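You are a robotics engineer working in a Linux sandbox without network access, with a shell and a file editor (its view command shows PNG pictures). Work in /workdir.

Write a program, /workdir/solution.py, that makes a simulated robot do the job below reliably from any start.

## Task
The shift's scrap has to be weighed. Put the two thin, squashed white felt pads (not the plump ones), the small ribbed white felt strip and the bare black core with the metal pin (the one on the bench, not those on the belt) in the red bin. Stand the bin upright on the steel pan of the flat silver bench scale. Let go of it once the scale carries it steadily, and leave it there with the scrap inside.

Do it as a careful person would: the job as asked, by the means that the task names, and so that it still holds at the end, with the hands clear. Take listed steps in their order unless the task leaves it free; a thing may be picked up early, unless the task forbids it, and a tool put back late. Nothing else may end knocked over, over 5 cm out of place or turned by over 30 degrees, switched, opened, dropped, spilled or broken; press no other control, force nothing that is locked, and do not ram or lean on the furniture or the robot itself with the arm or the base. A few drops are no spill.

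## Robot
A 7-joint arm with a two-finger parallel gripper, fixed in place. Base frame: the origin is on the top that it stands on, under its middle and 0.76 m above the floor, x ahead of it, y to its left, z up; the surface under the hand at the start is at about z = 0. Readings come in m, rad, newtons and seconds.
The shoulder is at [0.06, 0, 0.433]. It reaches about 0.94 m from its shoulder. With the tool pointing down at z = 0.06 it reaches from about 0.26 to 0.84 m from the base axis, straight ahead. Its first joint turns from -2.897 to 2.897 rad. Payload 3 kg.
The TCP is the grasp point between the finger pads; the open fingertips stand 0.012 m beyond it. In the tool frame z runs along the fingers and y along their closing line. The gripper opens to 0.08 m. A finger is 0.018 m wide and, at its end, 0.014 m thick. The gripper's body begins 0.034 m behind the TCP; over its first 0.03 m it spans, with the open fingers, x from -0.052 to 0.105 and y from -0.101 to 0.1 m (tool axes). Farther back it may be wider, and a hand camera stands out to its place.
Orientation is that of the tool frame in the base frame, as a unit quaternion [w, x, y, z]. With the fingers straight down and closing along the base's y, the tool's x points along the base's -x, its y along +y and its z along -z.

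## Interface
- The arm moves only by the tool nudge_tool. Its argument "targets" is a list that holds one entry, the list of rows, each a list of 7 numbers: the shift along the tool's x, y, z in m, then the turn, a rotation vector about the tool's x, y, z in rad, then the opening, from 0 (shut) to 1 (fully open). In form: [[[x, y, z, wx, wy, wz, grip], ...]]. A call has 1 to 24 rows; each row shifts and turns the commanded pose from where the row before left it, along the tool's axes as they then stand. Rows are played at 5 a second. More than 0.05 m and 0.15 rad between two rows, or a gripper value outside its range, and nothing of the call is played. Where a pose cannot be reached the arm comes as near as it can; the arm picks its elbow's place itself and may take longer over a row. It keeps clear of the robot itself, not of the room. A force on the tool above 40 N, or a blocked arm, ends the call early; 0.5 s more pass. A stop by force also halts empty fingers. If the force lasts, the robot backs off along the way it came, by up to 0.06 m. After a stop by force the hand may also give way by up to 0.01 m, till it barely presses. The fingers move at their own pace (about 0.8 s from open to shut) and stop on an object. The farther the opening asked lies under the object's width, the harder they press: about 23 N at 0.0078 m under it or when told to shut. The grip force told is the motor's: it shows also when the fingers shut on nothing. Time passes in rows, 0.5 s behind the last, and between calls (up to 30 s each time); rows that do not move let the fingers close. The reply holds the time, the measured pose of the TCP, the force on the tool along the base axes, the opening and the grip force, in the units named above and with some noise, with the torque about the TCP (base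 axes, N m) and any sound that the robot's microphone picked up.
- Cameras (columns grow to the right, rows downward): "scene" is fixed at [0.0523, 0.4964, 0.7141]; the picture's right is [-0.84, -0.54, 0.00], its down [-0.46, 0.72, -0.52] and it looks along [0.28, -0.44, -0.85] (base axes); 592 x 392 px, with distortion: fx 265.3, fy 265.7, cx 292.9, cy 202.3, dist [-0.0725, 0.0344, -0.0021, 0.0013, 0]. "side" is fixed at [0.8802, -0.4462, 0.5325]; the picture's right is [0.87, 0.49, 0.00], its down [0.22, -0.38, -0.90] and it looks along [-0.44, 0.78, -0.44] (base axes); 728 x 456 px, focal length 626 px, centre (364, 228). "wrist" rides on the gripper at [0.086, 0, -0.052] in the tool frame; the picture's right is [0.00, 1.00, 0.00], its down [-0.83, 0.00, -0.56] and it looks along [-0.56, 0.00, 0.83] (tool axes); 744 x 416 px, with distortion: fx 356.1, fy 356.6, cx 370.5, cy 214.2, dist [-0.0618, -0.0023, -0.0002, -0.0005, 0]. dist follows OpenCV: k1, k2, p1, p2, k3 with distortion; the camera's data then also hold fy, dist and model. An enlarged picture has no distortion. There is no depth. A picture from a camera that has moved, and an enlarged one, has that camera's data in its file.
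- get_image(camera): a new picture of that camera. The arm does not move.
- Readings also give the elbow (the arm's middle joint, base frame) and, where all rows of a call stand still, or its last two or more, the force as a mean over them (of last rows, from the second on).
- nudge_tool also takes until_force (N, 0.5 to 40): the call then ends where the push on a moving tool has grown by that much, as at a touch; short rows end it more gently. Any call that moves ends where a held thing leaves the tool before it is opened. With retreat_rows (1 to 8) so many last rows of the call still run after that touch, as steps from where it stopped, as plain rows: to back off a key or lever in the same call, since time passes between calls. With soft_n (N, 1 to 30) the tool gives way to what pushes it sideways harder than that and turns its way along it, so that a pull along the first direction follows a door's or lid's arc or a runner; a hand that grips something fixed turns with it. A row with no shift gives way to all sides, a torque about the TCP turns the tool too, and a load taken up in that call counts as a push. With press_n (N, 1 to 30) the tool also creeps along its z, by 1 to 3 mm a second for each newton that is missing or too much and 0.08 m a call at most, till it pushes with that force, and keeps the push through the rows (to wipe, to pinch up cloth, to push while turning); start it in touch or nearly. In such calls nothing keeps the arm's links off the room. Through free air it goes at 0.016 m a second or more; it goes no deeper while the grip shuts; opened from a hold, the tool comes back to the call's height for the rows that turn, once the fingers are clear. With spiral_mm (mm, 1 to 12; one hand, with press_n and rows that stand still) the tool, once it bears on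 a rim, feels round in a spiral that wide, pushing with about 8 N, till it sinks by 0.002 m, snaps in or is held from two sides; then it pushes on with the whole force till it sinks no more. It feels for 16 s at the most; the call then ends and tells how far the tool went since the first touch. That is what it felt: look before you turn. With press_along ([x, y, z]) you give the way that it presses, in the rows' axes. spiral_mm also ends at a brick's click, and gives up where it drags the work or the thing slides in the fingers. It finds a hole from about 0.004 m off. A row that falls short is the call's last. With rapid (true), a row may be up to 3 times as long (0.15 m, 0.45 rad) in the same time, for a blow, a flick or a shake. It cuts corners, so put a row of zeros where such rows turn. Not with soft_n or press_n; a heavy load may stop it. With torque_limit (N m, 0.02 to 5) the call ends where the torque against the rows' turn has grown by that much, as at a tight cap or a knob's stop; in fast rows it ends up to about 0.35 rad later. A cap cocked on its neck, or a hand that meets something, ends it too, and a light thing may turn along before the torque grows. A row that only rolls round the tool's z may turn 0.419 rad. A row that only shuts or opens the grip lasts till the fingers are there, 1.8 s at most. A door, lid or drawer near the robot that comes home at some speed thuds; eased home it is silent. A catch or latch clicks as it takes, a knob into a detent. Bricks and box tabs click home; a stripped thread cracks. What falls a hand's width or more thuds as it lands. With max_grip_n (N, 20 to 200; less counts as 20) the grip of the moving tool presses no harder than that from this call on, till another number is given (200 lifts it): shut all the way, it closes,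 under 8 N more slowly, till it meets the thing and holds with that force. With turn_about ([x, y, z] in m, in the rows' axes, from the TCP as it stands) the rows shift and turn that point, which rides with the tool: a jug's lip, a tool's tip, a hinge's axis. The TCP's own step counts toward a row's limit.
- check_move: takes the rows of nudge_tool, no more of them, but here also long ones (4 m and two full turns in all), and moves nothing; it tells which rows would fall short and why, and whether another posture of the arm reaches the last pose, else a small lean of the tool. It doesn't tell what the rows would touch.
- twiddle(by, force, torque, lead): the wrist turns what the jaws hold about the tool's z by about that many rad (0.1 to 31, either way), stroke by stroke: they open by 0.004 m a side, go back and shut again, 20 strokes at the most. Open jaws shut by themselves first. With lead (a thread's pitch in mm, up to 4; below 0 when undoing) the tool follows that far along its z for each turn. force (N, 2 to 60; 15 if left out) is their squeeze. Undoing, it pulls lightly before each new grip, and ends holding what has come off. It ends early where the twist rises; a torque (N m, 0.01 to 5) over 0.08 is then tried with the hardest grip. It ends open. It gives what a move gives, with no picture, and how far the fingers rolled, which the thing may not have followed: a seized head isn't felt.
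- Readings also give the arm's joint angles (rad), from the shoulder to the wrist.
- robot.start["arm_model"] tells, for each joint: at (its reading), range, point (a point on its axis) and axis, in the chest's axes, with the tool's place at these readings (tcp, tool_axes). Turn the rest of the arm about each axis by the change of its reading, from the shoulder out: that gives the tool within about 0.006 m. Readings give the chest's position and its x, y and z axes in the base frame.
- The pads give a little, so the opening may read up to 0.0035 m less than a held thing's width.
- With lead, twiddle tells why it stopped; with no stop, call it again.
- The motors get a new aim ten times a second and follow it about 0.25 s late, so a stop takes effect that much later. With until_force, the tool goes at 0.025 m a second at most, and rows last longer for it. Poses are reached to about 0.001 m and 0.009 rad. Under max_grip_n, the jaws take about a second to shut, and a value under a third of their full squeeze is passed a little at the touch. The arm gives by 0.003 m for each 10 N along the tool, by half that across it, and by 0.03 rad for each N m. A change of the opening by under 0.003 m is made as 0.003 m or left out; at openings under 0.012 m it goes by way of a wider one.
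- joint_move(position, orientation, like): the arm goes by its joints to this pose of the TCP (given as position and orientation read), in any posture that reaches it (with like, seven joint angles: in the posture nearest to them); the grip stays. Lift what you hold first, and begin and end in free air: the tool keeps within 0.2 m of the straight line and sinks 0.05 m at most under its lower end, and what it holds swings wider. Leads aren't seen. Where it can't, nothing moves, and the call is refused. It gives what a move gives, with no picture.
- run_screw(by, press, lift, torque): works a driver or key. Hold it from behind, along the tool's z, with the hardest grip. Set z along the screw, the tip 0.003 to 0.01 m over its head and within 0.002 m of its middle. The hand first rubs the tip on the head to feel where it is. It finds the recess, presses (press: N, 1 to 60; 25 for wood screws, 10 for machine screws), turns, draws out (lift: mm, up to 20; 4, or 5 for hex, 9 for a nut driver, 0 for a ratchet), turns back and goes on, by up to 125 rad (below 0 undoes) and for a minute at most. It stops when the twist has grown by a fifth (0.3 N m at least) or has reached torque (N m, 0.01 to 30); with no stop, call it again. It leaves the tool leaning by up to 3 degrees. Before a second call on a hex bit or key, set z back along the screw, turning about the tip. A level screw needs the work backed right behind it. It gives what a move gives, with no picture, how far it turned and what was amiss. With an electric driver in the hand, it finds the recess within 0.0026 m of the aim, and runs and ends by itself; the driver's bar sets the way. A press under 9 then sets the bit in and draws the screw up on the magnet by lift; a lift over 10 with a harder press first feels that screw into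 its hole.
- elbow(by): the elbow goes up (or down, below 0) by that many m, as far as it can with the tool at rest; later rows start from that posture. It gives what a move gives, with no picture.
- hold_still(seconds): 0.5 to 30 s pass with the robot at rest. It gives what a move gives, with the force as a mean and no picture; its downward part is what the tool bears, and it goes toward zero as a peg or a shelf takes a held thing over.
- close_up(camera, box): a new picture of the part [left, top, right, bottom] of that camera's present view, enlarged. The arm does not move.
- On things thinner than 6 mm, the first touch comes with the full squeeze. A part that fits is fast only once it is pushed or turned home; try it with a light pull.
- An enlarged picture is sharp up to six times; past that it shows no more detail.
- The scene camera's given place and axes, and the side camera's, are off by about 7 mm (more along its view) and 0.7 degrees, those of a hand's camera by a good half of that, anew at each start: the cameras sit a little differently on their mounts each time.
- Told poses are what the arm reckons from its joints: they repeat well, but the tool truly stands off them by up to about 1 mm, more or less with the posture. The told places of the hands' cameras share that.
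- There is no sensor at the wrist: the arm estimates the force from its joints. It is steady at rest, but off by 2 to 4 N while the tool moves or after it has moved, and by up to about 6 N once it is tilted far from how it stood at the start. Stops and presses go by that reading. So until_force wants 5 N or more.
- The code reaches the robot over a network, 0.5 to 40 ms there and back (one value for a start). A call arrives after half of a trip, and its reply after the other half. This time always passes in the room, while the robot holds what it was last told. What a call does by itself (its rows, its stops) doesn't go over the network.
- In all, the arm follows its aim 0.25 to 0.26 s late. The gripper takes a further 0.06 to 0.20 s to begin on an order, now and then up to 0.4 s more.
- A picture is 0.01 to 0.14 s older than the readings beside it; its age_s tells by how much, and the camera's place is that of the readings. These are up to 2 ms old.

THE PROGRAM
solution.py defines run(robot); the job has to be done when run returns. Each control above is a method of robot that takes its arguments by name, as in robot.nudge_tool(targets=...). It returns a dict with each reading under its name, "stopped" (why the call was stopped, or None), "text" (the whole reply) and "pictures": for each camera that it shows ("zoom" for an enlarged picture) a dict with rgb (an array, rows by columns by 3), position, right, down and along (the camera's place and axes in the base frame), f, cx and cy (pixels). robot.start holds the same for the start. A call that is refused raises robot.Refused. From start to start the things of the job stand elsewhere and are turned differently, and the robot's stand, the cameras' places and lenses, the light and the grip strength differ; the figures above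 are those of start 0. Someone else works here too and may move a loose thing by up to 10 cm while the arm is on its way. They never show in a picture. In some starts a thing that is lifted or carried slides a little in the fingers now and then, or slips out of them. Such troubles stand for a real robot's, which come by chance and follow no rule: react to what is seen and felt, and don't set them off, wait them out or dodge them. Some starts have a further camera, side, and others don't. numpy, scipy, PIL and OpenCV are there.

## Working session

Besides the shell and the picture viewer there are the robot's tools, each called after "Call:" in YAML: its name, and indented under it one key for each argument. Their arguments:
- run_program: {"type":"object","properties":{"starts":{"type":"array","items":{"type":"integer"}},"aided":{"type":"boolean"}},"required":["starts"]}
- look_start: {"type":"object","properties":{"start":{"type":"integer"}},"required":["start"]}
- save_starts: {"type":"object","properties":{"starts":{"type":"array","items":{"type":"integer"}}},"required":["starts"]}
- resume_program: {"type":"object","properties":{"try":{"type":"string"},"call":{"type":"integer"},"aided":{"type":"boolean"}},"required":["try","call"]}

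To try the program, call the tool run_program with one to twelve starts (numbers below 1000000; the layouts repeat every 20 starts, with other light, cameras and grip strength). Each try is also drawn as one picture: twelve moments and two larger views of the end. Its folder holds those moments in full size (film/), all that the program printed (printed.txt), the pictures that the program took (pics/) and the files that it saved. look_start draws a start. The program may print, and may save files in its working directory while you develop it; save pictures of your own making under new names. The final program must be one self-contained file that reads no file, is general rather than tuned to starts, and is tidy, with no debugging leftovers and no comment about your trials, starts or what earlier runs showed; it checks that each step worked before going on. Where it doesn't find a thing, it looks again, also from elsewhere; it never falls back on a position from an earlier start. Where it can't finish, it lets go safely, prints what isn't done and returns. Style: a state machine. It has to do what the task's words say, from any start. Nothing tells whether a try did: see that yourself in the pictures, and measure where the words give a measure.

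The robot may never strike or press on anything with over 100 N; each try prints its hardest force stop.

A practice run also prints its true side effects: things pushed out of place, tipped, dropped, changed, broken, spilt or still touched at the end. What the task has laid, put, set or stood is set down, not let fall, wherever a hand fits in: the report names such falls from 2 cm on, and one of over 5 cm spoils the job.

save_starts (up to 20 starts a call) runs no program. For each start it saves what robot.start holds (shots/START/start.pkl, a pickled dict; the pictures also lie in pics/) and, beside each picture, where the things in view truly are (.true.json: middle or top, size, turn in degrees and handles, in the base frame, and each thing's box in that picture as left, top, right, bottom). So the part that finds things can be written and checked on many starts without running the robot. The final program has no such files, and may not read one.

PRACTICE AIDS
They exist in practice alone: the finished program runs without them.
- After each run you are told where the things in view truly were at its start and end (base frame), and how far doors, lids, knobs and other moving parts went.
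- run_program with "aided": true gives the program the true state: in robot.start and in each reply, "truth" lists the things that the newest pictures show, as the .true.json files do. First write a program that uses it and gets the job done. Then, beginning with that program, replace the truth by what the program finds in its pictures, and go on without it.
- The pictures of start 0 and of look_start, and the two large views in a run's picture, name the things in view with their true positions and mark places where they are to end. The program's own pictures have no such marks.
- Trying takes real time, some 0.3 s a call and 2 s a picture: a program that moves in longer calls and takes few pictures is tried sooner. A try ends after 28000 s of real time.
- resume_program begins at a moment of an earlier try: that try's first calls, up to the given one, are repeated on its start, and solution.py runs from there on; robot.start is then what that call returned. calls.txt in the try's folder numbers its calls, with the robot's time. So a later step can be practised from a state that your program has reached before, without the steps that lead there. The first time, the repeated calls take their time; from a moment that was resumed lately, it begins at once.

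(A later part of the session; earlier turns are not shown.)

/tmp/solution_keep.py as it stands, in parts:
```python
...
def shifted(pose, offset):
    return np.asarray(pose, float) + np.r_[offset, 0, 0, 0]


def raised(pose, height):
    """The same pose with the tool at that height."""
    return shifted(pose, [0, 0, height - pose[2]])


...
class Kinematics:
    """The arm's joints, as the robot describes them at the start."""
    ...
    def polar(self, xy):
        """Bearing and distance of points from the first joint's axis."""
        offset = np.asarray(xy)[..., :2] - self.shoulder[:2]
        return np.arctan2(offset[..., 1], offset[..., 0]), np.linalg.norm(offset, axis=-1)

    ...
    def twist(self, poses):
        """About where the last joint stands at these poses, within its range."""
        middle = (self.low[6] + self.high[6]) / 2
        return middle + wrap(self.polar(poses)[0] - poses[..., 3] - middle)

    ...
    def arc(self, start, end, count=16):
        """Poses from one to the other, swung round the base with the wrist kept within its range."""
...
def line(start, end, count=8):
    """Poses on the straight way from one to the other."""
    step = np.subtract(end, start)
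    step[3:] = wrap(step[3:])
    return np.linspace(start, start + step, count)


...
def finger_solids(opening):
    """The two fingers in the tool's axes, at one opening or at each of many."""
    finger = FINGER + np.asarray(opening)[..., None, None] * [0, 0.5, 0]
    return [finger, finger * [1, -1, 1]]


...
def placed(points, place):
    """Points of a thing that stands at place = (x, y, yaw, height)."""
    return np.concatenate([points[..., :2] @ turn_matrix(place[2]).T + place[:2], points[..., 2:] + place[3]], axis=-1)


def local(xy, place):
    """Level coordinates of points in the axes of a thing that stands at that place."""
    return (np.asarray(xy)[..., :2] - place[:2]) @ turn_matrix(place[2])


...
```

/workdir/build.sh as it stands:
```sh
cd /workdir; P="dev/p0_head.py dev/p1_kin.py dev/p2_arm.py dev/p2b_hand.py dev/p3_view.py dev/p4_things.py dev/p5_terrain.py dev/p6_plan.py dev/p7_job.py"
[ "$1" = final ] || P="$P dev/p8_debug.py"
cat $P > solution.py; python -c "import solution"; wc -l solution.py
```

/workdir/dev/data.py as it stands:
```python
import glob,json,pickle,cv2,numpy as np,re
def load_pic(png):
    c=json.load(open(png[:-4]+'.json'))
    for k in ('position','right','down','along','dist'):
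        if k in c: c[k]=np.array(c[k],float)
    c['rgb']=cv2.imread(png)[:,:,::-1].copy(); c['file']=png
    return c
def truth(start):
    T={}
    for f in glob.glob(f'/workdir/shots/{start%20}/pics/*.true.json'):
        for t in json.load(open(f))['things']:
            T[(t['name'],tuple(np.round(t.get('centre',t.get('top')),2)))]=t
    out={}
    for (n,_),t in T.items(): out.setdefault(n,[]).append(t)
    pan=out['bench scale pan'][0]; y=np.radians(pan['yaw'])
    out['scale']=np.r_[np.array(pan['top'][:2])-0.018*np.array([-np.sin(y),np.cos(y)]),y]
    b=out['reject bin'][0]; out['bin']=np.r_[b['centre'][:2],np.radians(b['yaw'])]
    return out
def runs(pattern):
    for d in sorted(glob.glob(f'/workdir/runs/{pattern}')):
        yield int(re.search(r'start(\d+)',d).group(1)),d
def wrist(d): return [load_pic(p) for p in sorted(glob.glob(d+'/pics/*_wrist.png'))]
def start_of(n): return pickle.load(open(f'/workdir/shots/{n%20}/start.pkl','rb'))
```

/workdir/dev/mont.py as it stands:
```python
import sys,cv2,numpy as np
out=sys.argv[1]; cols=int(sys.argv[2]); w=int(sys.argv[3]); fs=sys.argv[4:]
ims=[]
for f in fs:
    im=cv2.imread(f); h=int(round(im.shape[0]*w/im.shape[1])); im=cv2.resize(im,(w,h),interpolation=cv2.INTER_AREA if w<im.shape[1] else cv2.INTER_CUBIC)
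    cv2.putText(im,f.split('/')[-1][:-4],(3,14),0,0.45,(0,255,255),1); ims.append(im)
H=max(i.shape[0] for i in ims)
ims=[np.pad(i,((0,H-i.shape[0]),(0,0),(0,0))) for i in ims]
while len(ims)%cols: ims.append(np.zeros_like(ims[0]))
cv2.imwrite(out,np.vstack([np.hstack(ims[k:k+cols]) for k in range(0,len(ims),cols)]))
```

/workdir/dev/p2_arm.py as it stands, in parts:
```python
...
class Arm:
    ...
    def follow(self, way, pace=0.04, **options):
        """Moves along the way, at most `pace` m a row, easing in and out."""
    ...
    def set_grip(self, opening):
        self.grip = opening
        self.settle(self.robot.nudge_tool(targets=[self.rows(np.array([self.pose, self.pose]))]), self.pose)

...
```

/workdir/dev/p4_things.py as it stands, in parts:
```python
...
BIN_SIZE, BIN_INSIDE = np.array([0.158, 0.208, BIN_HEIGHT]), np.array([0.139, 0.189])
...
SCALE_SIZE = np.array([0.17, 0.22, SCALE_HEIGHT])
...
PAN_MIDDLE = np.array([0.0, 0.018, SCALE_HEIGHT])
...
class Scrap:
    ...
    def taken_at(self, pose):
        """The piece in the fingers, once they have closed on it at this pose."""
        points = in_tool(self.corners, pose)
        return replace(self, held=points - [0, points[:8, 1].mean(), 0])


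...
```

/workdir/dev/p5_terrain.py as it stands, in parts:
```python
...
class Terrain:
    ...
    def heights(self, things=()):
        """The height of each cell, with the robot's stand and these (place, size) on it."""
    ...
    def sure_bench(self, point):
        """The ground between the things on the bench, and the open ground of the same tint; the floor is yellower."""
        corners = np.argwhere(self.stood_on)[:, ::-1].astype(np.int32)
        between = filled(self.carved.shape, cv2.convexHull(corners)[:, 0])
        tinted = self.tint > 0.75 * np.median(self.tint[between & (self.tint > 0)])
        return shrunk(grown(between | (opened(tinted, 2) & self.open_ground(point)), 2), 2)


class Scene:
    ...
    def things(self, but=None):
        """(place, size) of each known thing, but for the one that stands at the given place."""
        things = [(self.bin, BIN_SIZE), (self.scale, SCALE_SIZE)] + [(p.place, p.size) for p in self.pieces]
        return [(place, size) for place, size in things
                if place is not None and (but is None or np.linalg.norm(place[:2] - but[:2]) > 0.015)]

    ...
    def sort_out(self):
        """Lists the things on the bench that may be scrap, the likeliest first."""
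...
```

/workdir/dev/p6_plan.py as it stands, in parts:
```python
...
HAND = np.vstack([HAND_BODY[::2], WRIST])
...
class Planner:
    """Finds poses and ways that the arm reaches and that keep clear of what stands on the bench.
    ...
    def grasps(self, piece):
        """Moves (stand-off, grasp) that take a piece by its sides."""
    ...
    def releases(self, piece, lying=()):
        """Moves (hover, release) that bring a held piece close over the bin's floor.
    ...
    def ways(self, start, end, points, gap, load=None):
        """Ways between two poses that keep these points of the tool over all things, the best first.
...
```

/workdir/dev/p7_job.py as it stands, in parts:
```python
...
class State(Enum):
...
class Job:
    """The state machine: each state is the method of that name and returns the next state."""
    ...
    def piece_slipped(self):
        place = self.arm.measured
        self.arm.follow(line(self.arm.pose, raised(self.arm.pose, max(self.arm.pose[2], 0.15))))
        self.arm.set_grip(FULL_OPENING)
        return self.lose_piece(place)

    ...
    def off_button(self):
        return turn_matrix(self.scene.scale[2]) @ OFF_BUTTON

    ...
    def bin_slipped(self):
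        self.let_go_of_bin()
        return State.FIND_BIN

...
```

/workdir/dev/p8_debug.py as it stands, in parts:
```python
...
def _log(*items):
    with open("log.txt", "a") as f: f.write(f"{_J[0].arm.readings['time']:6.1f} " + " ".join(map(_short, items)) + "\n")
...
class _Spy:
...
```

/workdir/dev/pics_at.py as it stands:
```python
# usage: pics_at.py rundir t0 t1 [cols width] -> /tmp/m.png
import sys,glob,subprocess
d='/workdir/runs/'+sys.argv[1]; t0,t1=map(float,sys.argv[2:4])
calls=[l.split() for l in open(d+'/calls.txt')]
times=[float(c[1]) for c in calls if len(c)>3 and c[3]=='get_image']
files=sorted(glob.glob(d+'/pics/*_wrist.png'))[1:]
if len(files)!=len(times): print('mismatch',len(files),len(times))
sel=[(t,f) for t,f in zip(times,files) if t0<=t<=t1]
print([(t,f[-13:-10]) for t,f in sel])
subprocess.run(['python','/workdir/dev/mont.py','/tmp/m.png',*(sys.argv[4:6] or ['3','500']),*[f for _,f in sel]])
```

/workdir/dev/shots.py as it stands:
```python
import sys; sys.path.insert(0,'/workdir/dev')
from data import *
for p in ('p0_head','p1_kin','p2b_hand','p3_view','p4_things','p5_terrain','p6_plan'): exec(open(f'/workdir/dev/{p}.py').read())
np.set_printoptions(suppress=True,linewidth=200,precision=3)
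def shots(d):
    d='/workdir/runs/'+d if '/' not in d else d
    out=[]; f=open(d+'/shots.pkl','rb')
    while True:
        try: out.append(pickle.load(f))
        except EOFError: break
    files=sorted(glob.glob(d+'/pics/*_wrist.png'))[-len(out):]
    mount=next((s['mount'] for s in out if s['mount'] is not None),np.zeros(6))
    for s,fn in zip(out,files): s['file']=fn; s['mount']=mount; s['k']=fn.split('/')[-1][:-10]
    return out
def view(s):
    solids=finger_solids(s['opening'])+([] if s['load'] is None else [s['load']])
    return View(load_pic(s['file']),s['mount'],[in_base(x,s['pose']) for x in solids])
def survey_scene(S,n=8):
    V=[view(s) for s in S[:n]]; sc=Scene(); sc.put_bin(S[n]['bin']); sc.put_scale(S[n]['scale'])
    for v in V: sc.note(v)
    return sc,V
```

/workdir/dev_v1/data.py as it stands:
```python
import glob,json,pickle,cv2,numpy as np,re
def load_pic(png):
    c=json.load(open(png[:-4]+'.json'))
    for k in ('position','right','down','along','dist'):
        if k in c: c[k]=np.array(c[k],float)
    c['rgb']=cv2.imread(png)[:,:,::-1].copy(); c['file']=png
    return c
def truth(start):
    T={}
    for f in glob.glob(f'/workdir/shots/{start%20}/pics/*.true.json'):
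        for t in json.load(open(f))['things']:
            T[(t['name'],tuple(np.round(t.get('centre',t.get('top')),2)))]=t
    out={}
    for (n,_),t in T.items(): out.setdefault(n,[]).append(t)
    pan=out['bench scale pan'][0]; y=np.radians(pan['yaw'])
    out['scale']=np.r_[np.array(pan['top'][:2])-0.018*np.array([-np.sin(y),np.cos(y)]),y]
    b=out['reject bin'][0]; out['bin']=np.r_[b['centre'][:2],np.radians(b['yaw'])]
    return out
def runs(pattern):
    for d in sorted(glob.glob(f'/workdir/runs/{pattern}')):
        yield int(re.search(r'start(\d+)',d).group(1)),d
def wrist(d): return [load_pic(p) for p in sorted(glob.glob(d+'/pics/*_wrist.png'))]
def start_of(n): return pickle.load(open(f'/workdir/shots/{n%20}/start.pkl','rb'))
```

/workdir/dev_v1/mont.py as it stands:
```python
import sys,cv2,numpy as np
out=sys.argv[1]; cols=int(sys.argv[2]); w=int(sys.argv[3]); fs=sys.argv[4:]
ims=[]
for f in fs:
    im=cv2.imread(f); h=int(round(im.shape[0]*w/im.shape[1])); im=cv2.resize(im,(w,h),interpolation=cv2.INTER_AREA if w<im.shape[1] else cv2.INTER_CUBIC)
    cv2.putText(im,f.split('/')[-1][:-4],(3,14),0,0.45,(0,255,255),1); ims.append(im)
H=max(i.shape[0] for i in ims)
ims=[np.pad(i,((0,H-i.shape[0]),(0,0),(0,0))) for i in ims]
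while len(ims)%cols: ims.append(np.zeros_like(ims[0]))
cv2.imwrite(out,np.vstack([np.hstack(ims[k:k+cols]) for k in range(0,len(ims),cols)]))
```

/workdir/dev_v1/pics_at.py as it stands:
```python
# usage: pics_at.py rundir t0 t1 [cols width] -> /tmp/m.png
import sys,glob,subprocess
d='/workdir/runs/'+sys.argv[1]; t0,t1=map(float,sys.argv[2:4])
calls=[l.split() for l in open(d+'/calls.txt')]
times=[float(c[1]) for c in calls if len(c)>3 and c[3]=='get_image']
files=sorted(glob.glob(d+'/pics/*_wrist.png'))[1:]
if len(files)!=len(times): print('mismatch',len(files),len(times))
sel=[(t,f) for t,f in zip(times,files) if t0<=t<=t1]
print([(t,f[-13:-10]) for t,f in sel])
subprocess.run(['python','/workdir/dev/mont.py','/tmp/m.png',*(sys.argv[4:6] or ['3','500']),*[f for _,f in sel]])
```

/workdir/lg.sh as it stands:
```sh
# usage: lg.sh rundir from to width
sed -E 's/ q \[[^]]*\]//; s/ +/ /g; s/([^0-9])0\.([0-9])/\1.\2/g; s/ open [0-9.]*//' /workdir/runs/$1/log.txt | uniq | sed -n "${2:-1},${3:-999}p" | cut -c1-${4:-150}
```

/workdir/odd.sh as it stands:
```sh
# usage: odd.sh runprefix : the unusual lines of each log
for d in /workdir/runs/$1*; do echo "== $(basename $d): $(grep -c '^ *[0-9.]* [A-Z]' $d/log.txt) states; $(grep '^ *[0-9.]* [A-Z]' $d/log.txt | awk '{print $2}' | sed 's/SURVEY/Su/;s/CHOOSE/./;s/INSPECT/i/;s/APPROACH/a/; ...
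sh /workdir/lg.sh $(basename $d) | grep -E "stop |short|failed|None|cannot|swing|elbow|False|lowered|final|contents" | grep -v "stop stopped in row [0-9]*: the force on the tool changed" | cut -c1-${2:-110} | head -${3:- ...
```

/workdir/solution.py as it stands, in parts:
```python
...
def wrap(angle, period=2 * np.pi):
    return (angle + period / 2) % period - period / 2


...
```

```bash
cd /workdir; python - <<'EOF'
import sys; sys.path.insert(0,'dev')
from data import *
P=[[round(float(x),3) for x in list(start_of(n)['position'])+list(start_of(n)['pictures']['scene']['position'][:1])] for n in range(20)]
for n in (0,15,16,17,5,12): print(n,P[n])
EOF
cat > dev/p9_fault.py <<'EOF'

# ---- fault injection, development only
def _drop_at(job, xy, z, yaw=None):
    arm = job.arm
    arm.follow(line(arm.pose, raised(arm.pose, 0.16)))
    goal = arm.pose.copy(); goal[:2] = xy; goal[4:] = 0
    goal[3] = job.kin.polar(goal)[0] - np.clip(job.kin.twist(arm.pose), -2, 2)
    arm.follow(job.kin.arc(arm.pose, goal)); arm.follow(line(arm.pose, raised(arm.pose, z)), until_force=8)
    g = arm.grip; arm.set_grip(0.05); arm.set_grip(g); _log("FAULT dropped at", arm.pose)
    return job.piece_slipped()
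def _once(name, action, nth=1):
    inner = getattr(Job, name); n = [0]
    def outer(job, *a, **k):
        n[0] += 1
        return action(job, lambda: inner(job, *a, **k)) if n[0] == nth else inner(job, *a, **k)
    setattr(Job, name, outer)
def _by_wall(job, inner):
    b = job.scene.bin; d = local(job.scene.scale + 0.5 * (job.piece.place - job.scene.scale), b)
    k = int(np.argmax(np.abs(d) / BIN_SIZE[:2])); p = np.zeros(3); p[k] = np.sign(d[k]) * (BIN_SIZE[k] / 2 + 0.022)
    return _drop_at(job, placed(p, b)[:2], 0.1)
def _on_scale(job, inner): return _drop_at(job, placed(PAN_MIDDLE + [0.03, 0.02, 0], job.scene.scale)[:2], 0.08)
def _bin_drop(share):
    def act(job, inner):
        arm = job.arm
        goal = shifted(arm.pose, np.r_[job.off_button() * share, 0])
        arm.follow(line(arm.pose, goal)); arm.set_grip(0.02); arm.set_grip(0.0); _log("FAULT bin dropped", arm.pose)
        return job.bin_slipped()
    return act
def _scale_off(job, inner):
    s = inner(); job.scene.scale = job.scene.scale + [0.05, -0.04, 0.15, 0]; _log("FAULT scale"); return s
def _quit(job, inner): _log("FAULT quit"); return State.GIVE_UP
def _goal_off(job, inner):
    job.arm.follow(line(job.arm.pose, shifted(job.arm.pose, np.r_[job.off_button() * 0.45, 0]))); _log("FAULT goal"); return inner()
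def run(robot):
    key = int(round(robot.start["pictures"]["scene"]["position"][0] * 1e4))
    with open("key.txt", "w") as f: f.write(str(key))
    for name, action, nth in FAULTS(robot): _once(name, action, nth)
    Job(_Spy(robot)).run()
EOF
python - <<'EOF'
import sys; sys.path.insert(0,'/workdir/dev')
from data import *
for n in range(20):
    T=truth(n); print(n, np.round(T['bin'],3), end=' | ')
s=start_of(15); print(s.keys())
EOF
```

```text
0 [0.429, 0.226, 0.374, 0.052]
15 [0.148, 0.438, 0.309, 0.398]
16 [0.487, 0.049, 0.318, 0.056]
17 [0.274, 0.327, 0.332, 0.404]
5 [0.3, 0.413, 0.377, 0.056]
12 [0.51, -0.021, 0.311, 0.224]
0 [ 0.322  0.265 -2.67 ] | 1 [0.368 0.101 2.635] | 2 [0.162 0.418 2.513] | 3 [ 0.314  0.358 -1.588] | 4 [0.342 0.296 1.466] | 5 [ 0.25   0.259 -2.618] | 6 [-0.01  -0.845  2.583] | 7 [ 0.101 -0.754 -0.995] | 8 [ 0.342  0.44  -2.723] | 9 [0.276 0.395 2.269] | 10 [0.252 0.442 0.855] | 11 [0.3   0.405 2.67 ] | 12 [ 0.512 -0.056  3.124] | 13 [ 0.267  0.322 -1.693] | 14 [0.263 0.39  2.426] | 15 [ 0.271  0.291 -2.182] | 16 [ 0.324  0.434 -1.065] | 17 [ 0.351  0.301 -1.292] | 18 [ 0.202 -0.261  2.339] | 19 [ 0.204 -0.233 -0.052] | dict_keys(['stopped', 'text', 'time', 'position', 'orientation', 'ft_force', 'ft_torque', 'opening', 'grasp_force', 'joint angles', 'elbow', 'chest position', 'chest axes', 'pictures', 'arm_model'])
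```

```bash
cd /workdir; python - <<'EOF'
import sys; sys.path.insert(0,'/workdir/dev')
from data import *
B=[[round(float(x),3) for x in truth(n)['bin']] for n in range(20)]
s=open('dev/p9_fault.py').read()
s=s[:s.index('def run(robot):')]+f'''_BINS = np.array({B})
def _install(job, inner):
    off = _BINS - job.scene.bin[:3]; off[:, 2] = 0.1 * wrap(off[:, 2], np.pi)
    n = int(np.argmin(np.linalg.norm(off, axis=1))); _log("FAULT layout", n)
    for name, action, nth in FAULTS.get(n, ()): _once(name, action, nth)
    return inner()
_once("choose", _install)
'''
open('dev/p9_fault.py','w').write(s)
EOF
sh build.sh; cat dev/p9_fault.py >> solution.py; cat >> solution.py <<'EOF'
FAULTS = {15: [("stow", _by_wall, 1), ("set_bin_down", _bin_drop(1.0), 2)],
          16: [("stow", _on_scale, 2)],
          17: [("find_scale", _scale_off, 1), ("set_bin_down", _goal_off, 2)],
          0: [("stow", _quit, 2)]}
EOF
python -c "import solution"
```

```text
1811 solution.py
```

Call:
run_program:
  starts: [75,76,77,80]
  aided: true

```text
start 75: the program ran to its end; ended at 429 s after 325 calls; force stops 0; side effects: reject bin was let fall 4 cm into its place; picture: runs/023_start75/film.png
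truly, at the start (base frame, m): crushed pad middle [0.816, 0.337, 0.006], turned -10.0 degrees; reject bin middle [0.272, 0.291, 0.043], turned -125.0 degrees; crushed pad middle [0.689, 0.359, 0.006], turned -2.0 degrees; ribbed felt strip middle [0.559, 0.601, 0.005], turned -135.0 degrees; core with a torn wire middle [0.552, 0.481, 0.009], turned -135.0 degrees; bench scale pan top [0.614, 0.164, 0.018], turned -135.0 degrees
truly, at the end (base frame, m): crushed pad middle [0.712, 0.284, 0.027], turned -138.0 degrees; reject bin middle [0.665, 0.214, 0.061], turned 135.0 degrees; crushed pad middle [0.628, 0.179, 0.027], turned -66.0 degrees; ribbed felt strip middle [0.586, 0.222, 0.026], turned -45.0 degrees; core with a torn wire middle [0.666, 0.227, 0.03], turned 3.0 degrees; bench scale pan top [0.614, 0.164, 0.018], turned -135.0 degrees; wick sleeve middle [0.529, -0.034, 0.005], turned -131.0 degrees; wick sleeve middle [0.498, -0.024, 0.009], turned -59.0 degrees; wick sleeve middle [0.512, -0.02, 0.005], turned -132.0 degrees; wick sleeve middle [0.49, -0.018, 0.009], turned -55.0 degrees; wick sleeve middle [0.497, -0.007, 0.005], turned -131.0 degrees; wick sleeve middle [0.502, -0.033, 0.009], turned -93.0 degrees; wick sleeve middle [0.492, -0.022, 0.009], turned -59.0 degrees; wick sleeve middle [0.524, -0.038, 0.005], turned -131.0 degrees; wick sleeve middle [0.507, -0.023, 0.005], turned -132.0 degrees; wick sleeve middle [0.487, -0.014, 0.009], turned -57.0 degrees
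truly, parts that move: bench scale tare button slides from 0 (shut) to 2 (open) mm: -0 at the start, -0 to -0 on the way, -0 at the end; test key slides from 0 (shut) to 5 (open) mm: -0 at the start, -0 to -0 on the way, -0 at the end; tester power switch turns from 0 (shut) to 90 (open) degrees: 90 at the start, 90 to 90 on the way, 90 at the end; call lamp switch turns from 0 (shut) to 90 (open) degrees: 0 at the start, 0 to 0 on the way, 0 at the end; emergency stop slides from 0 (shut) to 9 (open) mm: -0 at the start, -0 to -0 on the way, -0 at the end
Not done: the bin is not known to stand on the scale's pan.

start 76: the program ran to its end; ended at 333 s after 224 calls; force stops 0; side effects: crushed pad was let fall 4 cm into its place; picture: runs/023_start76/film.png
truly, at the start (base frame, m): crushed pad middle [0.816, 0.338, 0.006], turned -10.0 degrees; reject bin middle [0.324, 0.434, 0.043], turned -61.0 degrees; crushed pad middle [0.689, 0.359, 0.006], turned -2.0 degrees; ribbed felt strip middle [0.558, 0.601, 0.005], turned -135.0 degrees; core with a torn wire middle [0.552, 0.481, 0.009], turned -135.0 degrees; bench scale pan top [0.614, 0.164, 0.018], turned -135.0 degrees
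truly, at the end (base frame, m): crushed pad middle [0.361, 0.468, 0.009], turned -38.0 degrees; reject bin middle [0.322, 0.438, 0.043], turned -60.0 degrees; crushed pad middle [0.608, 0.13, 0.024], turned -52.0 degrees; ribbed felt strip middle [0.276, 0.411, 0.008], turned -83.0 degrees; core with a torn wire middle [0.35, 0.427, 0.012], turned -169.0 degrees; bench scale pan top [0.614, 0.164, 0.018], turned -135.0 degrees; bench scale tare button middle [0.501, 0.199, 0.019], slid to -0.0 (shut 0.0, open 0.002); bench scale middle [0.601, 0.177, 0.009], turned -135.0 degrees
truly, parts that move: bench scale tare button slides from 0 (shut) to 2 (open) mm: -0 at the start, -0 to -0 on the way, -0 at the end; test key slides from 0 (shut) to 5 (open) mm: -0 at the start, -0 to -0 on the way, -0 at the end; tester power switch turns from 0 (shut) to 90 (open) degrees: 90 at the start, 90 to 90 on the way, 90 at the end; call lamp switch turns from 0 (shut) to 90 (open) degrees: 0 at the start, 0 to 0 on the way, 0 at the end; emergency stop slides from 0 (shut) to 9 (open) mm: -0 at the start, -0 to -0 on the way, -0 at the end; bench lamp switch turns from 0 (shut) to 90 (open) degrees: 90 at the start, 90 to 90 on the way, 90 at the end
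Not done: the bin is not known to stand on the scale's pan.
Not done: 1 felt piece(s) not known to be in the bin.

start 77: the program ran to its end; ended at 262 s after 202 calls; force stops 0; side effects: none; picture: runs/023_start77/film.png
truly, at the start (base frame, m): crushed pad middle [0.781, 0.302, 0.006], turned -10.0 degrees; reject bin middle [0.351, 0.301, 0.043], turned -74.0 degrees; crushed pad middle [0.654, 0.324, 0.006], turned -2.0 degrees; ribbed felt strip middle [0.523, 0.566, 0.005], turned -135.0 degrees; core with a torn wire middle [0.516, 0.445, 0.009], turned -135.0 degrees; bench scale pan top [0.578, 0.129, 0.018], turned -135.0 degrees; bench scale tare button middle [0.466, 0.163, 0.019], slid to -0.0 (shut 0.0, open 0.002); bench scale middle [0.566, 0.141, 0.009], turned -135.0 degrees; wick sleeve middle [0.397, -0.008, 0.013], turned -82.0 degrees; wick sleeve middle [0.396, 0.008, 0.009], turned -112.0 degrees; wick sleeve middle [0.393, -0.004, 0.012], turned -79.0 degrees; wick sleeve middle [0.406, -0.008, 0.009], turned -74.0 degrees; wick sleeve middle [0.392, 0.003, 0.009], turned -86.0 degrees; wick sleeve middle [0.419, -0.033, 0.014], turned -117.0 degrees; wick sleeve middle [0.395, -0.001, 0.009], turned -84.0 degrees; wick sleeve middle [0.409, -0.012, 0.008], turned -72.0 degrees
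truly, at the end (base frame, m): crushed pad middle [0.57, 0.07, 0.027], turned -44.0 degrees; reject bin middle [0.574, 0.13, 0.061], turned -45.0 degrees; crushed pad middle [0.602, 0.168, 0.027], turned 162.0 degrees; ribbed felt strip middle [0.537, 0.096, 0.026], turned -66.0 degrees; core with a torn wire middle [0.621, 0.15, 0.031], turned -158.0 degrees; bench scale pan top [0.578, 0.129, 0.018], turned -135.0 degrees; bench scale middle [0.566, 0.141, 0.009], turned -135.0 degrees; bench scale tare button middle [0.466, 0.163, 0.019], slid to -0.0 (shut 0.0, open 0.002); wick sleeve middle [0.396, 0.008, 0.009], turned -112.0 degrees; wick sleeve middle [0.428, -0.029, 0.009], turned -155.0 degrees; wick sleeve middle [0.406, -0.008, 0.009], turned -74.0 degrees; wick sleeve middle [0.452, -0.049, 0.009], turned -57.0 degrees; wick sleeve middle [0.409, -0.012, 0.008], turned -72.0 degrees; wick sleeve middle [0.397, -0.008, 0.013], turned -82.0 degrees; wick sleeve middle [0.419, -0.033, 0.014], turned -117.0 degrees; wick sleeve middle [0.454, -0.053, 0.009], turned -55.0 degrees
truly, parts that move: bench scale tare button slides from 0 (shut) to 2 (open) mm: -0 at the start, -0 to -0 on the way, -0 at the end; test key slides from 0 (shut) to 5 (open) mm: -0 at the start, -0 to -0 on the way, -0 at the end; tester power switch turns from 0 (shut) to 90 (open) degrees: 90 at the start, 90 to 90 on the way, 90 at the end; emergency stop slides from 0 (shut) to 9 (open) mm: -0 at the start, -0 to -0 on the way, -0 at the end; call lamp switch turns from 0 (shut) to 90 (open) degrees: 0 at the start, 0 to 0 on the way, 0 at the end; bench lamp switch turns from 0 (shut) to 90 (open) degrees: 90 at the start, 90 to 90 on the way, 90 at the end

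start 80: the program ran to its end; ended at 83 s after 58 calls; force stops 0; side effects: none; picture: runs/023_start80/film.png
truly, at the start (base frame, m): crushed pad middle [0.816, 0.338, 0.006], turned -10.0 degrees; reject bin middle [0.322, 0.265, 0.043], turned -153.0 degrees; crushed pad middle [0.689, 0.359, 0.006], turned -2.0 degrees; ribbed felt strip middle [0.558, 0.601, 0.005], turned -135.0 degrees; core with a torn wire middle [0.552, 0.481, 0.009], turned -135.0 degrees; bench scale pan top [0.614, 0.164, 0.018], turned -135.0 degrees
truly, at the end (base frame, m): crushed pad middle [0.816, 0.338, 0.006], turned -10.0 degrees; reject bin middle [0.322, 0.265, 0.043], turned -153.0 degrees; crushed pad middle [0.69, 0.359, 0.006], turned -2.0 degrees; ribbed felt strip middle [0.295, 0.309, 0.008], turned -173.0 degrees; core with a torn wire middle [0.552, 0.481, 0.009], turned -135.0 degrees; bench scale pan top [0.614, 0.164, 0.018], turned -135.0 degrees; bench scale middle [0.601, 0.177, 0.009], turned -135.0 degrees; bench scale tare button middle [0.501, 0.199, 0.019], slid to -0.0 (shut 0.0, open 0.002); tester power switch middle [0.831, 0.587, 0.05], turned to 90.0 degrees (shut 0.0, open 90.0); test key middle [0.793, 0.625, 0.05], slid to -0.0 (shut 0.0, open 0.005); fitted pad middle [0.955, 0.089, 0.007], turned 132.0 degrees; finished core middle [0.943, 0.078, 0.006], turned 132.0 degrees; call lamp switch middle [0.988, 0.638, 0.065], turned to 0.0 degrees (shut 0.0, open 90.0)
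truly, parts that move: bench scale tare button slides from 0 (shut) to 2 (open) mm: -0 at the start, -0 to -0 on the way, -0 at the end; tester power switch turns from 0 (shut) to 90 (open) degrees: 90 at the start, 90 to 90 on the way, 90 at the end; test key slides from 0 (shut) to 5 (open) mm: -0 at the start, -0 to -0 on the way, -0 at the end; emergency stop slides from 0 (shut) to 9 (open) mm: -0 at the start, -0 to -0 on the way, -0 at the end; call lamp switch turns from 0 (shut) to 90 (open) degrees: 0 at the start, 0 to 0 on the way, 0 at the end
Not done: the bin is not known to stand on the scale's pan.
Not done: 2 felt piece(s) not known to be in the bin.
Not done: 1 core piece(s) not known to be in the bin.
```

```bash
cd /workdir; sh odd.sh 023 110 0; sh lg.sh 023_start75 | awk '/FAULT bin dropped/{f=1} f' | cut -c1-130 | head -50; python dev/pics_at.py 023_start75 $(grep "FAULT bin dropped" runs/023_start75/log.txt | awk '{print $1, $1+60}') 4 420
```

```text
== 023_start75: 67 states; Su FAULT . i a a p FAULT SE . i a RAKE i a p s IPS . i a IPS . i a g k d FB IPS . c fs g k h FAULT FB . c fs Su . c fs Su . c fs Su . c fs Su GIVE_UP 
== 023_start76: 48 states; Su FAULT IPS . i a a p FAULT SE c IPS IPS . Su . Su . Su . i a . i a . i a . fs g k h d k GIVE_UP 
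== 023_start77: 46 states; Su FAULT IPS IPS IPS IPS . c fs FAULT g k h k d FB . c fs g k h FAULT d v g k h d v 
== 023_start80: 13 states; Su FAULT IPS . i a p FAULT GIVE_UP 
 290.4 FAULT bin dropped [ .613 .265 .119 -5.497 0. 0. ]
 294.1 FIND_BIN at [ .613 .265 .199 -5.497 0. 0. ]
 294.1 elbow .2478
 295.7 cannot follow
 299.0 find_bin [.665 .215 2.364 .018]
 299.0 CHOOSE at [ .683 .214 .361 -6.283 .524 0. ]
 299.0 COUNT at [ .683 .214 .361 -6.283 .524 0. ]
 300.3 find_bin [.665 .215 2.364 .018]
 300.3 contents {'felt': 3, 'core': 1}
 300.3 FIND_SCALE at [ .684 .215 .361 -6.283 .524 0. ]
 302.4 find_scale None
 302.4 elbow .2092
 306.4 find_scale None
 310.1 find_scale None
 314.9 find_scale None
 314.9 SURVEY at [ .661 .197 .323 -2.793 .262 0. ]
 321.4 swing True
 331.1 find_bin [.663 .216 2.363 .018]
 331.1 find_scale None
 331.1 CHOOSE at [-.004 .354 .44 1.75 .175 0. ]
 331.1 COUNT at [-.004 .354 .44 1.75 .175 0. ]
 337.2 find_bin [.665 .216 2.365 .018]
 337.2 contents {'felt': 3, 'core': 1}
 337.2 FIND_SCALE at [.681 .222 .361 .349 .524 0. ]
 339.9 find_scale None
 342.1 find_scale None
 349.0 find_scale None
 353.3 find_scale None
 353.3 SURVEY at [.578 .039 .297 1.396 0. 0. ]
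 357.0 swing True
 365.7 find_bin [.665 .216 2.352 .018]
 365.7 find_scale None
 365.7 CHOOSE at [ .441 -.324 .44 -.704 .262 0. ]
 365.7 COUNT at [ .441 -.324 .44 -.704 .262 0. ]
 372.0 find_bin [.665 .216 2.363 .018]
 372.0 contents {'felt': 3, 'core': 1}
 372.0 FIND_SCALE at [.683 .222 .361 .349 .524 0. ]
 374.2 find_scale None
 376.4 find_scale None
 383.3 find_scale None
 387.6 find_scale None
 387.6 SURVEY at [.578 .039 .297 1.396 0. 0. ]
 393.1 swing True
 406.2 find_bin None
 406.2 find_scale None
 406.2 CHOOSE at [-.004 .354 .44 1.75 .175 0. ]
 406.2 COUNT at [-.004 .354 .44 1.75 .175 0. ]
 411.9 find_bin [.665 .216 2.362 .018]
 411.9 contents {'felt': 3, 'core': 1}
 411.9 FIND_SCALE at [.683 .222 .361 .349 .524 0. ]
[(299.0, '258'), (300.3, '262'), (302.4, '265'), (306.4, '269'), (310.1, '272'), (315.0, '275'), (321.4, '278'), (323.9, '280'), (326.0, '282'), (328.0, '284'), (331.1, '286'), (337.3, '289'), (340.0, '293'), (342.1, '296'), (349.0, '300')]
```

View /tmp/m.png

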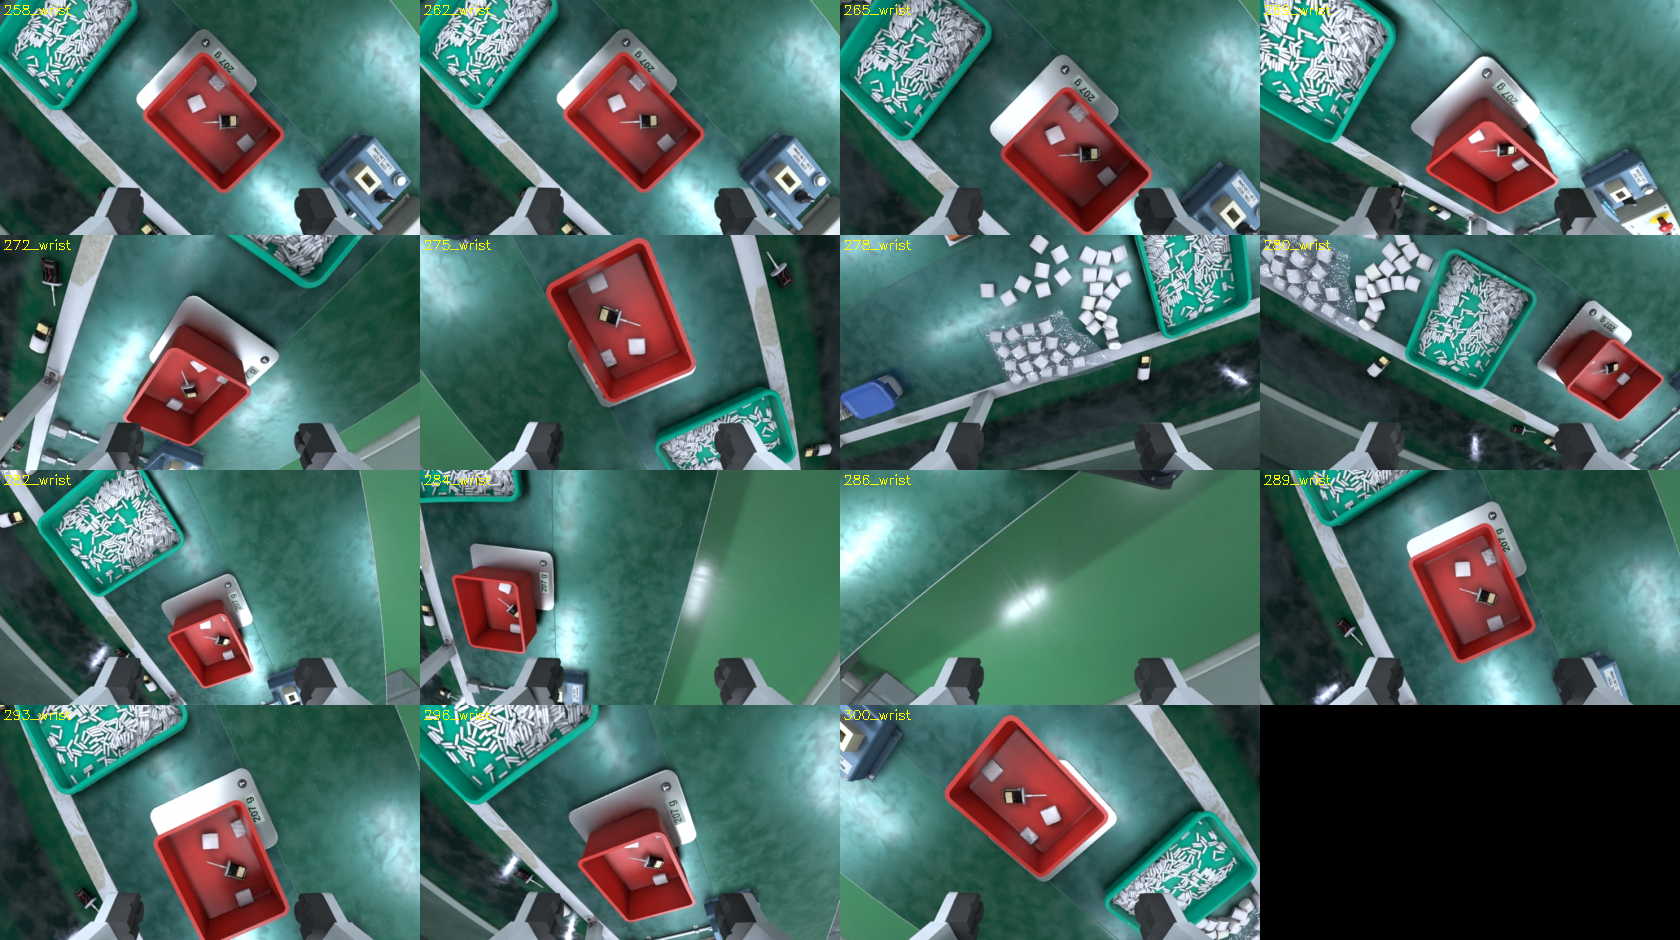

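```bash
cd /workdir; sh lg.sh 023_start76 | awk '/FAULT dropped/{f=1} f' | grep -v -E "cand|confirm|line_up|pinch|CHOOSE" | cut -c1-120 | sed -n '1,8p;22,60p'; python dev/pics_at.py 023_start76 $(grep "FAULT dropped" runs/023_start76/log.txt | awk '{print $1, $1+17}') 3 560
```

```text
 82.1 FAULT dropped at [.609 .13 .08 2.232 0. 0. ]
 84.7 SEARCH at [.609 .13 .15 2.232 0. 0. ]
 95.5 COUNT at [ .55 .231 .252 -1.047 0. 0. ]
 99.0 find_bin [.323 .435 2.081 0. ]
 99.0 contents {'felt': 1, 'core': 0}
 101.5 find_bin [.323 .436 2.08 0. ]
 101.5 contents {'felt': 1, 'core': 0}
 105.9 find_bin [.324 .434 2.078 0. ]
 170.1 SURVEY at [ .305 .384 .155 2.167 .175 -.384]
 175.6 swing True
 183.4 find_bin [.323 .435 2.08 0. ]
 183.4 find_scale [.601 .179 3.931 0. ]
 183.4 SURVEY at [-.004 .354 .44 1.75 .175 0. ]
 186.3 swing True
 194.4 find_bin [.323 .435 2.077 0. ]
 194.4 find_scale [.601 .178 3.93 0. ]
 194.4 SURVEY at [ .56 -.01 .44 -.021 .262 0. ]
 201.2 swing True
 214.5 find_bin [.323 .435 2.084 0. ]
 214.5 find_scale None
 214.5 INSPECT at [-.004 .354 .44 1.75 .175 0. ]
 226.0 sight felt [ .058 -.367 .425] size [29.6 27.9 18.1] mis .88 n3
 226.0 APPROACH at [ .046 -.438 .122 1.396 -.262 0. ]
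 226.0 elbow .2467
 237.8 sight felt [ .058 -.367 .429] size [30.6 29.1 17.3] mis .78 n3
 237.8 INSPECT at [ .041 -.381 .095 -2.926 .175 0. ]
 248.1 sight felt [ .058 -.366 .436] size [30.7 29.2 16.9] mis .74 n3
 248.1 APPROACH at [ .005 -.412 .122 .698 -.262 0. ]
 248.1 elbow .2042
 258.8 sight felt [ .059 -.367 .434] size [31.2 29.4 16.7] mis .72 n3
 258.8 INSPECT at [ .042 -.38 .095 -2.915 .175 0. ]
 269.4 sight felt [ .058 -.366 .434] size [31.1 29.4 16.8] mis .73 n3
 269.4 APPROACH at [ .005 -.412 .122 .698 -.262 0. ]
 269.4 elbow .2002
 279.9 sight felt [ .058 -.368 .434] size [31.1 29.5 16.8] mis .73 n3
 279.9 FIND_SCALE at [ .042 -.38 .095 -2.917 .175 0. ]
 287.5 find_scale [.602 .178 3.927 0. ]
 287.5 GRIP_BIN at [ .61 .162 .329 -1.047 .524 0. ]
 287.5 elbow .2108
 289.6 cannot follow
 300.4 CARRY_BIN at [.358 .373 .059 .521 0. 0. ]
 304.2 CHECK_SCALE at [.684 .195 .119 .785 0. 0. ]
 306.4 SET_BIN_DOWN at [.662 .114 .119 .785 0. 0. ]
 309.0 stop stopped in row 11: the force on the tool changed by as much as was ask [.001 .001 .022]
 311.0 stop stopped in row 7: the force on the tool changed by as much as was aske [.001 .001 .02 ]
 318.8 lowered False .0070 (.5000 .2000 2.5000)
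 318.8 CARRY_BIN at [.663 .114 .083 .786 .003 .001]
[(87.1, '076'), (91.1, '080'), (95.5, '084'), (99.0, '087')]
```

View /tmp/m.png

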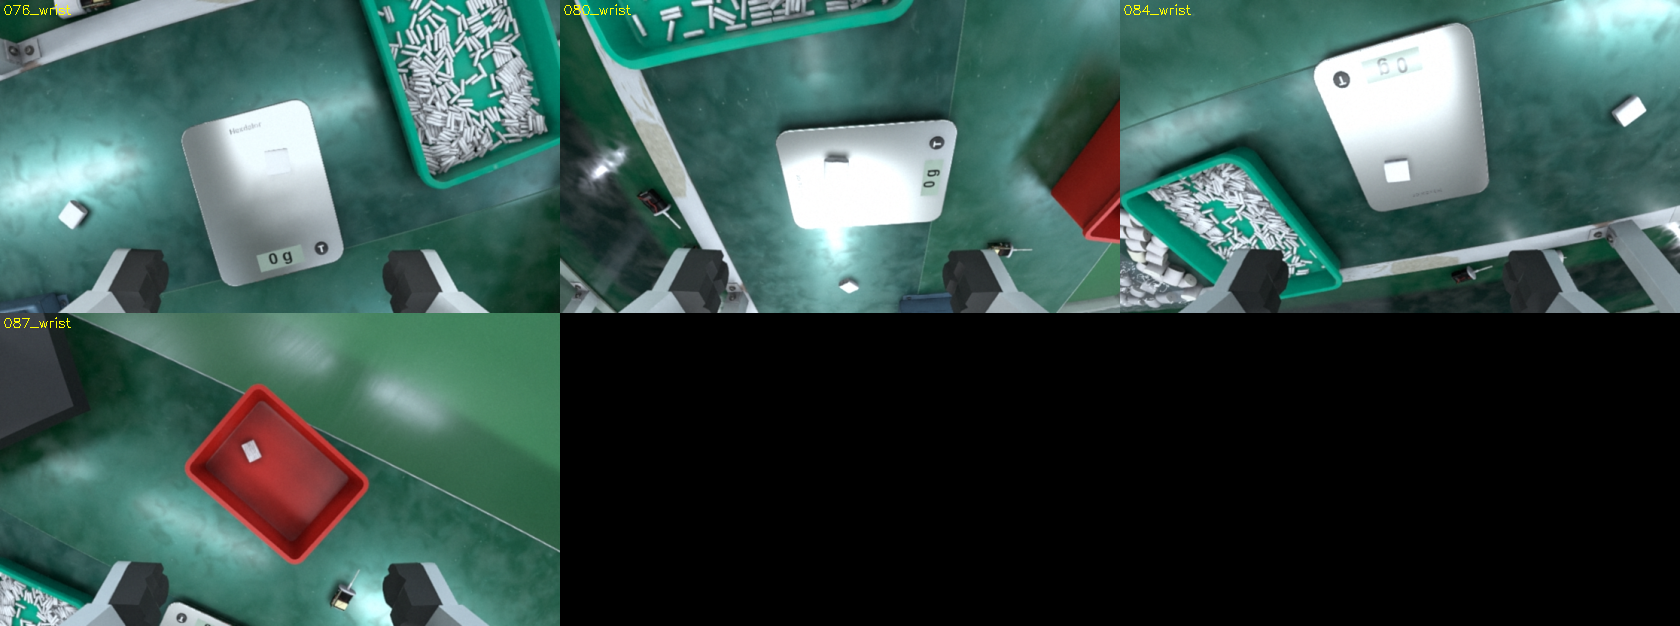

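```bash
cd /workdir; sh lg.sh 023_start76 | tail -6 | cut -c1-200; cat > /tmp/cw.py <<'EOF'
import sys,time; sys.path.insert(0,'/workdir/dev')
from shots import *
tiles=[]
for r in sys.argv[1:]:
    S=shots(r); sc,V=survey_scene(S); sc.sort_out(); T=sc.terrain; kin=Kinematics(start_of(int(r.split('start')[1]))); now=S[7]['pose']
    sure=T.sure_bench(sc.scale); im=np.zeros(T.carved.shape+(3,),np.uint8); im[sure]=(0,110,0); im[T.heights(sc.things())>0]+=np.uint8((90,0,90))
    im=cv2.resize(im,None,fx=2,fy=2,interpolation=cv2.INTER_NEAREST); out=[]
    for p in list(sc.pieces)[:4]:
        g=Planner(kin,sc,now,but=p.place).grasps(p)
        if not g: continue
        g=g[0][1][1]; q=p.taken_at(g); sc.pieces.remove(p); P=Planner(kin,sc,g); rel=P.releases(q)
        if not rel: continue
        w=next(P.ways(g,rel[0][1][0],np.vstack([HAND,*finger_solids(0.025),q.held]),0.03,q.held),None)
        if w is None: out.append('noway'); continue
        d=np.linalg.norm((np.abs(local(w,sc.scale))-SCALE_SIZE[:2]/2).clip(0),axis=1)
        out.append(f"{d.min()*100:.0f}cm z{w[:,2].max():.2f}")
        cv2.polylines(im,[((w[:,1::-1]+1.1)/0.004).astype(np.int32)],False,(255,255,255),1)
    print(r,out)
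    im=im[::-1,::-1][40:330,100:460].copy(); cv2.putText(im,r,(5,15),0,.5,(255,255,255),1); tiles.append(im)
cv2.imwrite('/tmp/m.png',np.vstack([np.hstack(tiles[i:i+4]) for i in range(0,len(tiles),4)]))
EOF
python /tmp/cw.py 013_start45 022_start72 022_start70 017_start48 023_start75 023_start77 010_start47 017_start59 017_start41 013_start42 023_start80 013_start44
```

```text
 318.8 CARRY_BIN at [.663 .114 .083 .786 .003 .001]
 322.8 stop None [-0. -0. -.006]
 322.8 travel failed 1 ((0 [[.358 .373 .101 .521 0. 0. ] [.358 .373 .059 .521 0. 0. ]]))
 322.8 GIVE_UP at [ .357 .373 .096 .516 -.007 .006]
 326.1 stop stopped in row 14: the force on the tool changed by as much as was ask [.001 .001 .011]
 327.5 lowered True -.0009 (-.4000 .4000 1.7000)
013_start45 ['15cm z0.16', '6cm z0.16', '6cm z0.16', '14cm z0.16']
022_start72 ['8cm z0.16', '18cm z0.16', '4cm z0.16', '17cm z0.16']
022_start70 ['29cm z0.16', '16cm z0.16', '2cm z0.16', '3cm z0.16']
017_start48 ['27cm z0.16', '9cm z0.16', '16cm z0.16', '6cm z0.16']
023_start75 ['9cm z0.16', '26cm z0.16', '6cm z0.16', '16cm z0.16']
023_start77 ['18cm z0.16', '7cm z0.16', '7cm z0.16', '16cm z0.16']
010_start47 ['8cm z0.16', '15cm z0.16', '6cm z0.16', '17cm z0.16']Traceback (most recent call last):
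  File "/tmp/cw.py", line 11, in <module>
    g=g[0][1][1]; q=p.taken_at(g); sc.pieces.remove(p); P=Planner(kin,sc,g); rel=P.releases(q)
                                   ~~~~~~~~~~~~~~~~^^^
  File "<string>", line 16, in __eq__
ValueError: The truth value of an array with more than one element is ambiguous. Use a.any() or a.all()
```

View /tmp/m.png

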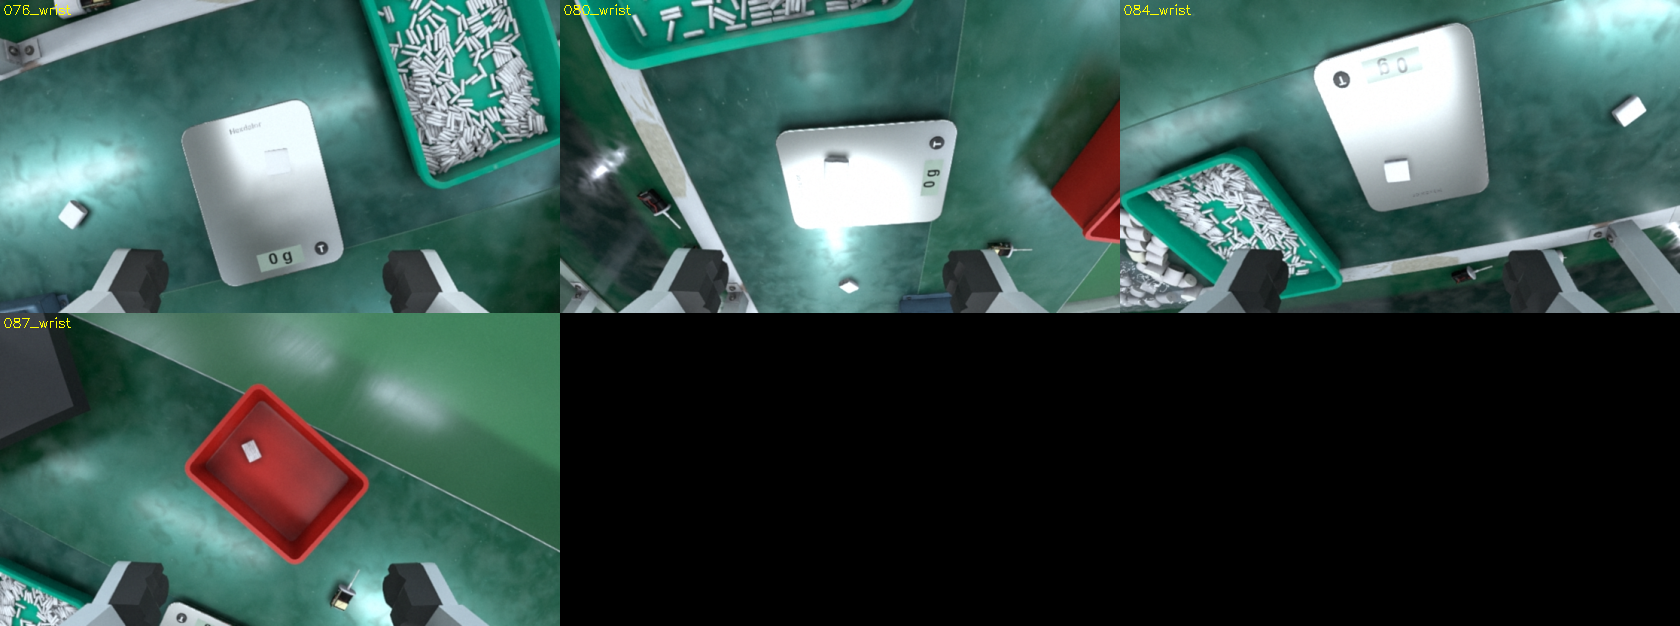

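```bash
cd /workdir; grep -rhoE "the commanded pose is [a-z][^\[]{0,200}" runs/*/printed.txt runs/*/*.txt 2>/dev/null | sort | uniq -c | sort -rn | head -5; grep -rhE "stop " runs/0[12]*/log.txt | grep -v -E "held thing|as much as was" | cut -c1-160 | sort -k3 | head -20
```

```text
      3 the commanded pose is now the measured one
 278.7   stop None [ 0.    -0.     0.045]
 209.2   stop None [ 0.    -0.    -0.084]
 273.2   stop None [ 0.    -0.001 -0.085]
 187.2   stop None [ 0.    -0.002 -0.084]
 286.6   stop None [ 0.   -0.    0.03]
 267.6   stop None [ 0.001 -0.     0.02 ]
 266.9   stop None [ 0.001 -0.     0.03 ]
 247.0   stop None [ 0.001 -0.     0.031]
 268.3   stop None [ 0.001 -0.     0.044]
 239.1   stop None [ 0.001 -0.     0.046]
 259.0   stop None [ 0.001 -0.     0.046]
 178.7   stop None [-0.     0.     0.018]
 169.1   stop None [-0.     0.     0.033]
 231.8   stop None [-0.     0.    -0.086]
 225.2   stop None [-0.    -0.     0.018]
 215.1   stop None [-0.    -0.     0.033]
 322.8   stop None [-0.    -0.    -0.006]
 253.7   stop None [-0.    -0.001 -0.085]
 247.7   stop None [-0.001  0.     0.021]
 248.4   stop None [-0.001  0.     0.044]
```

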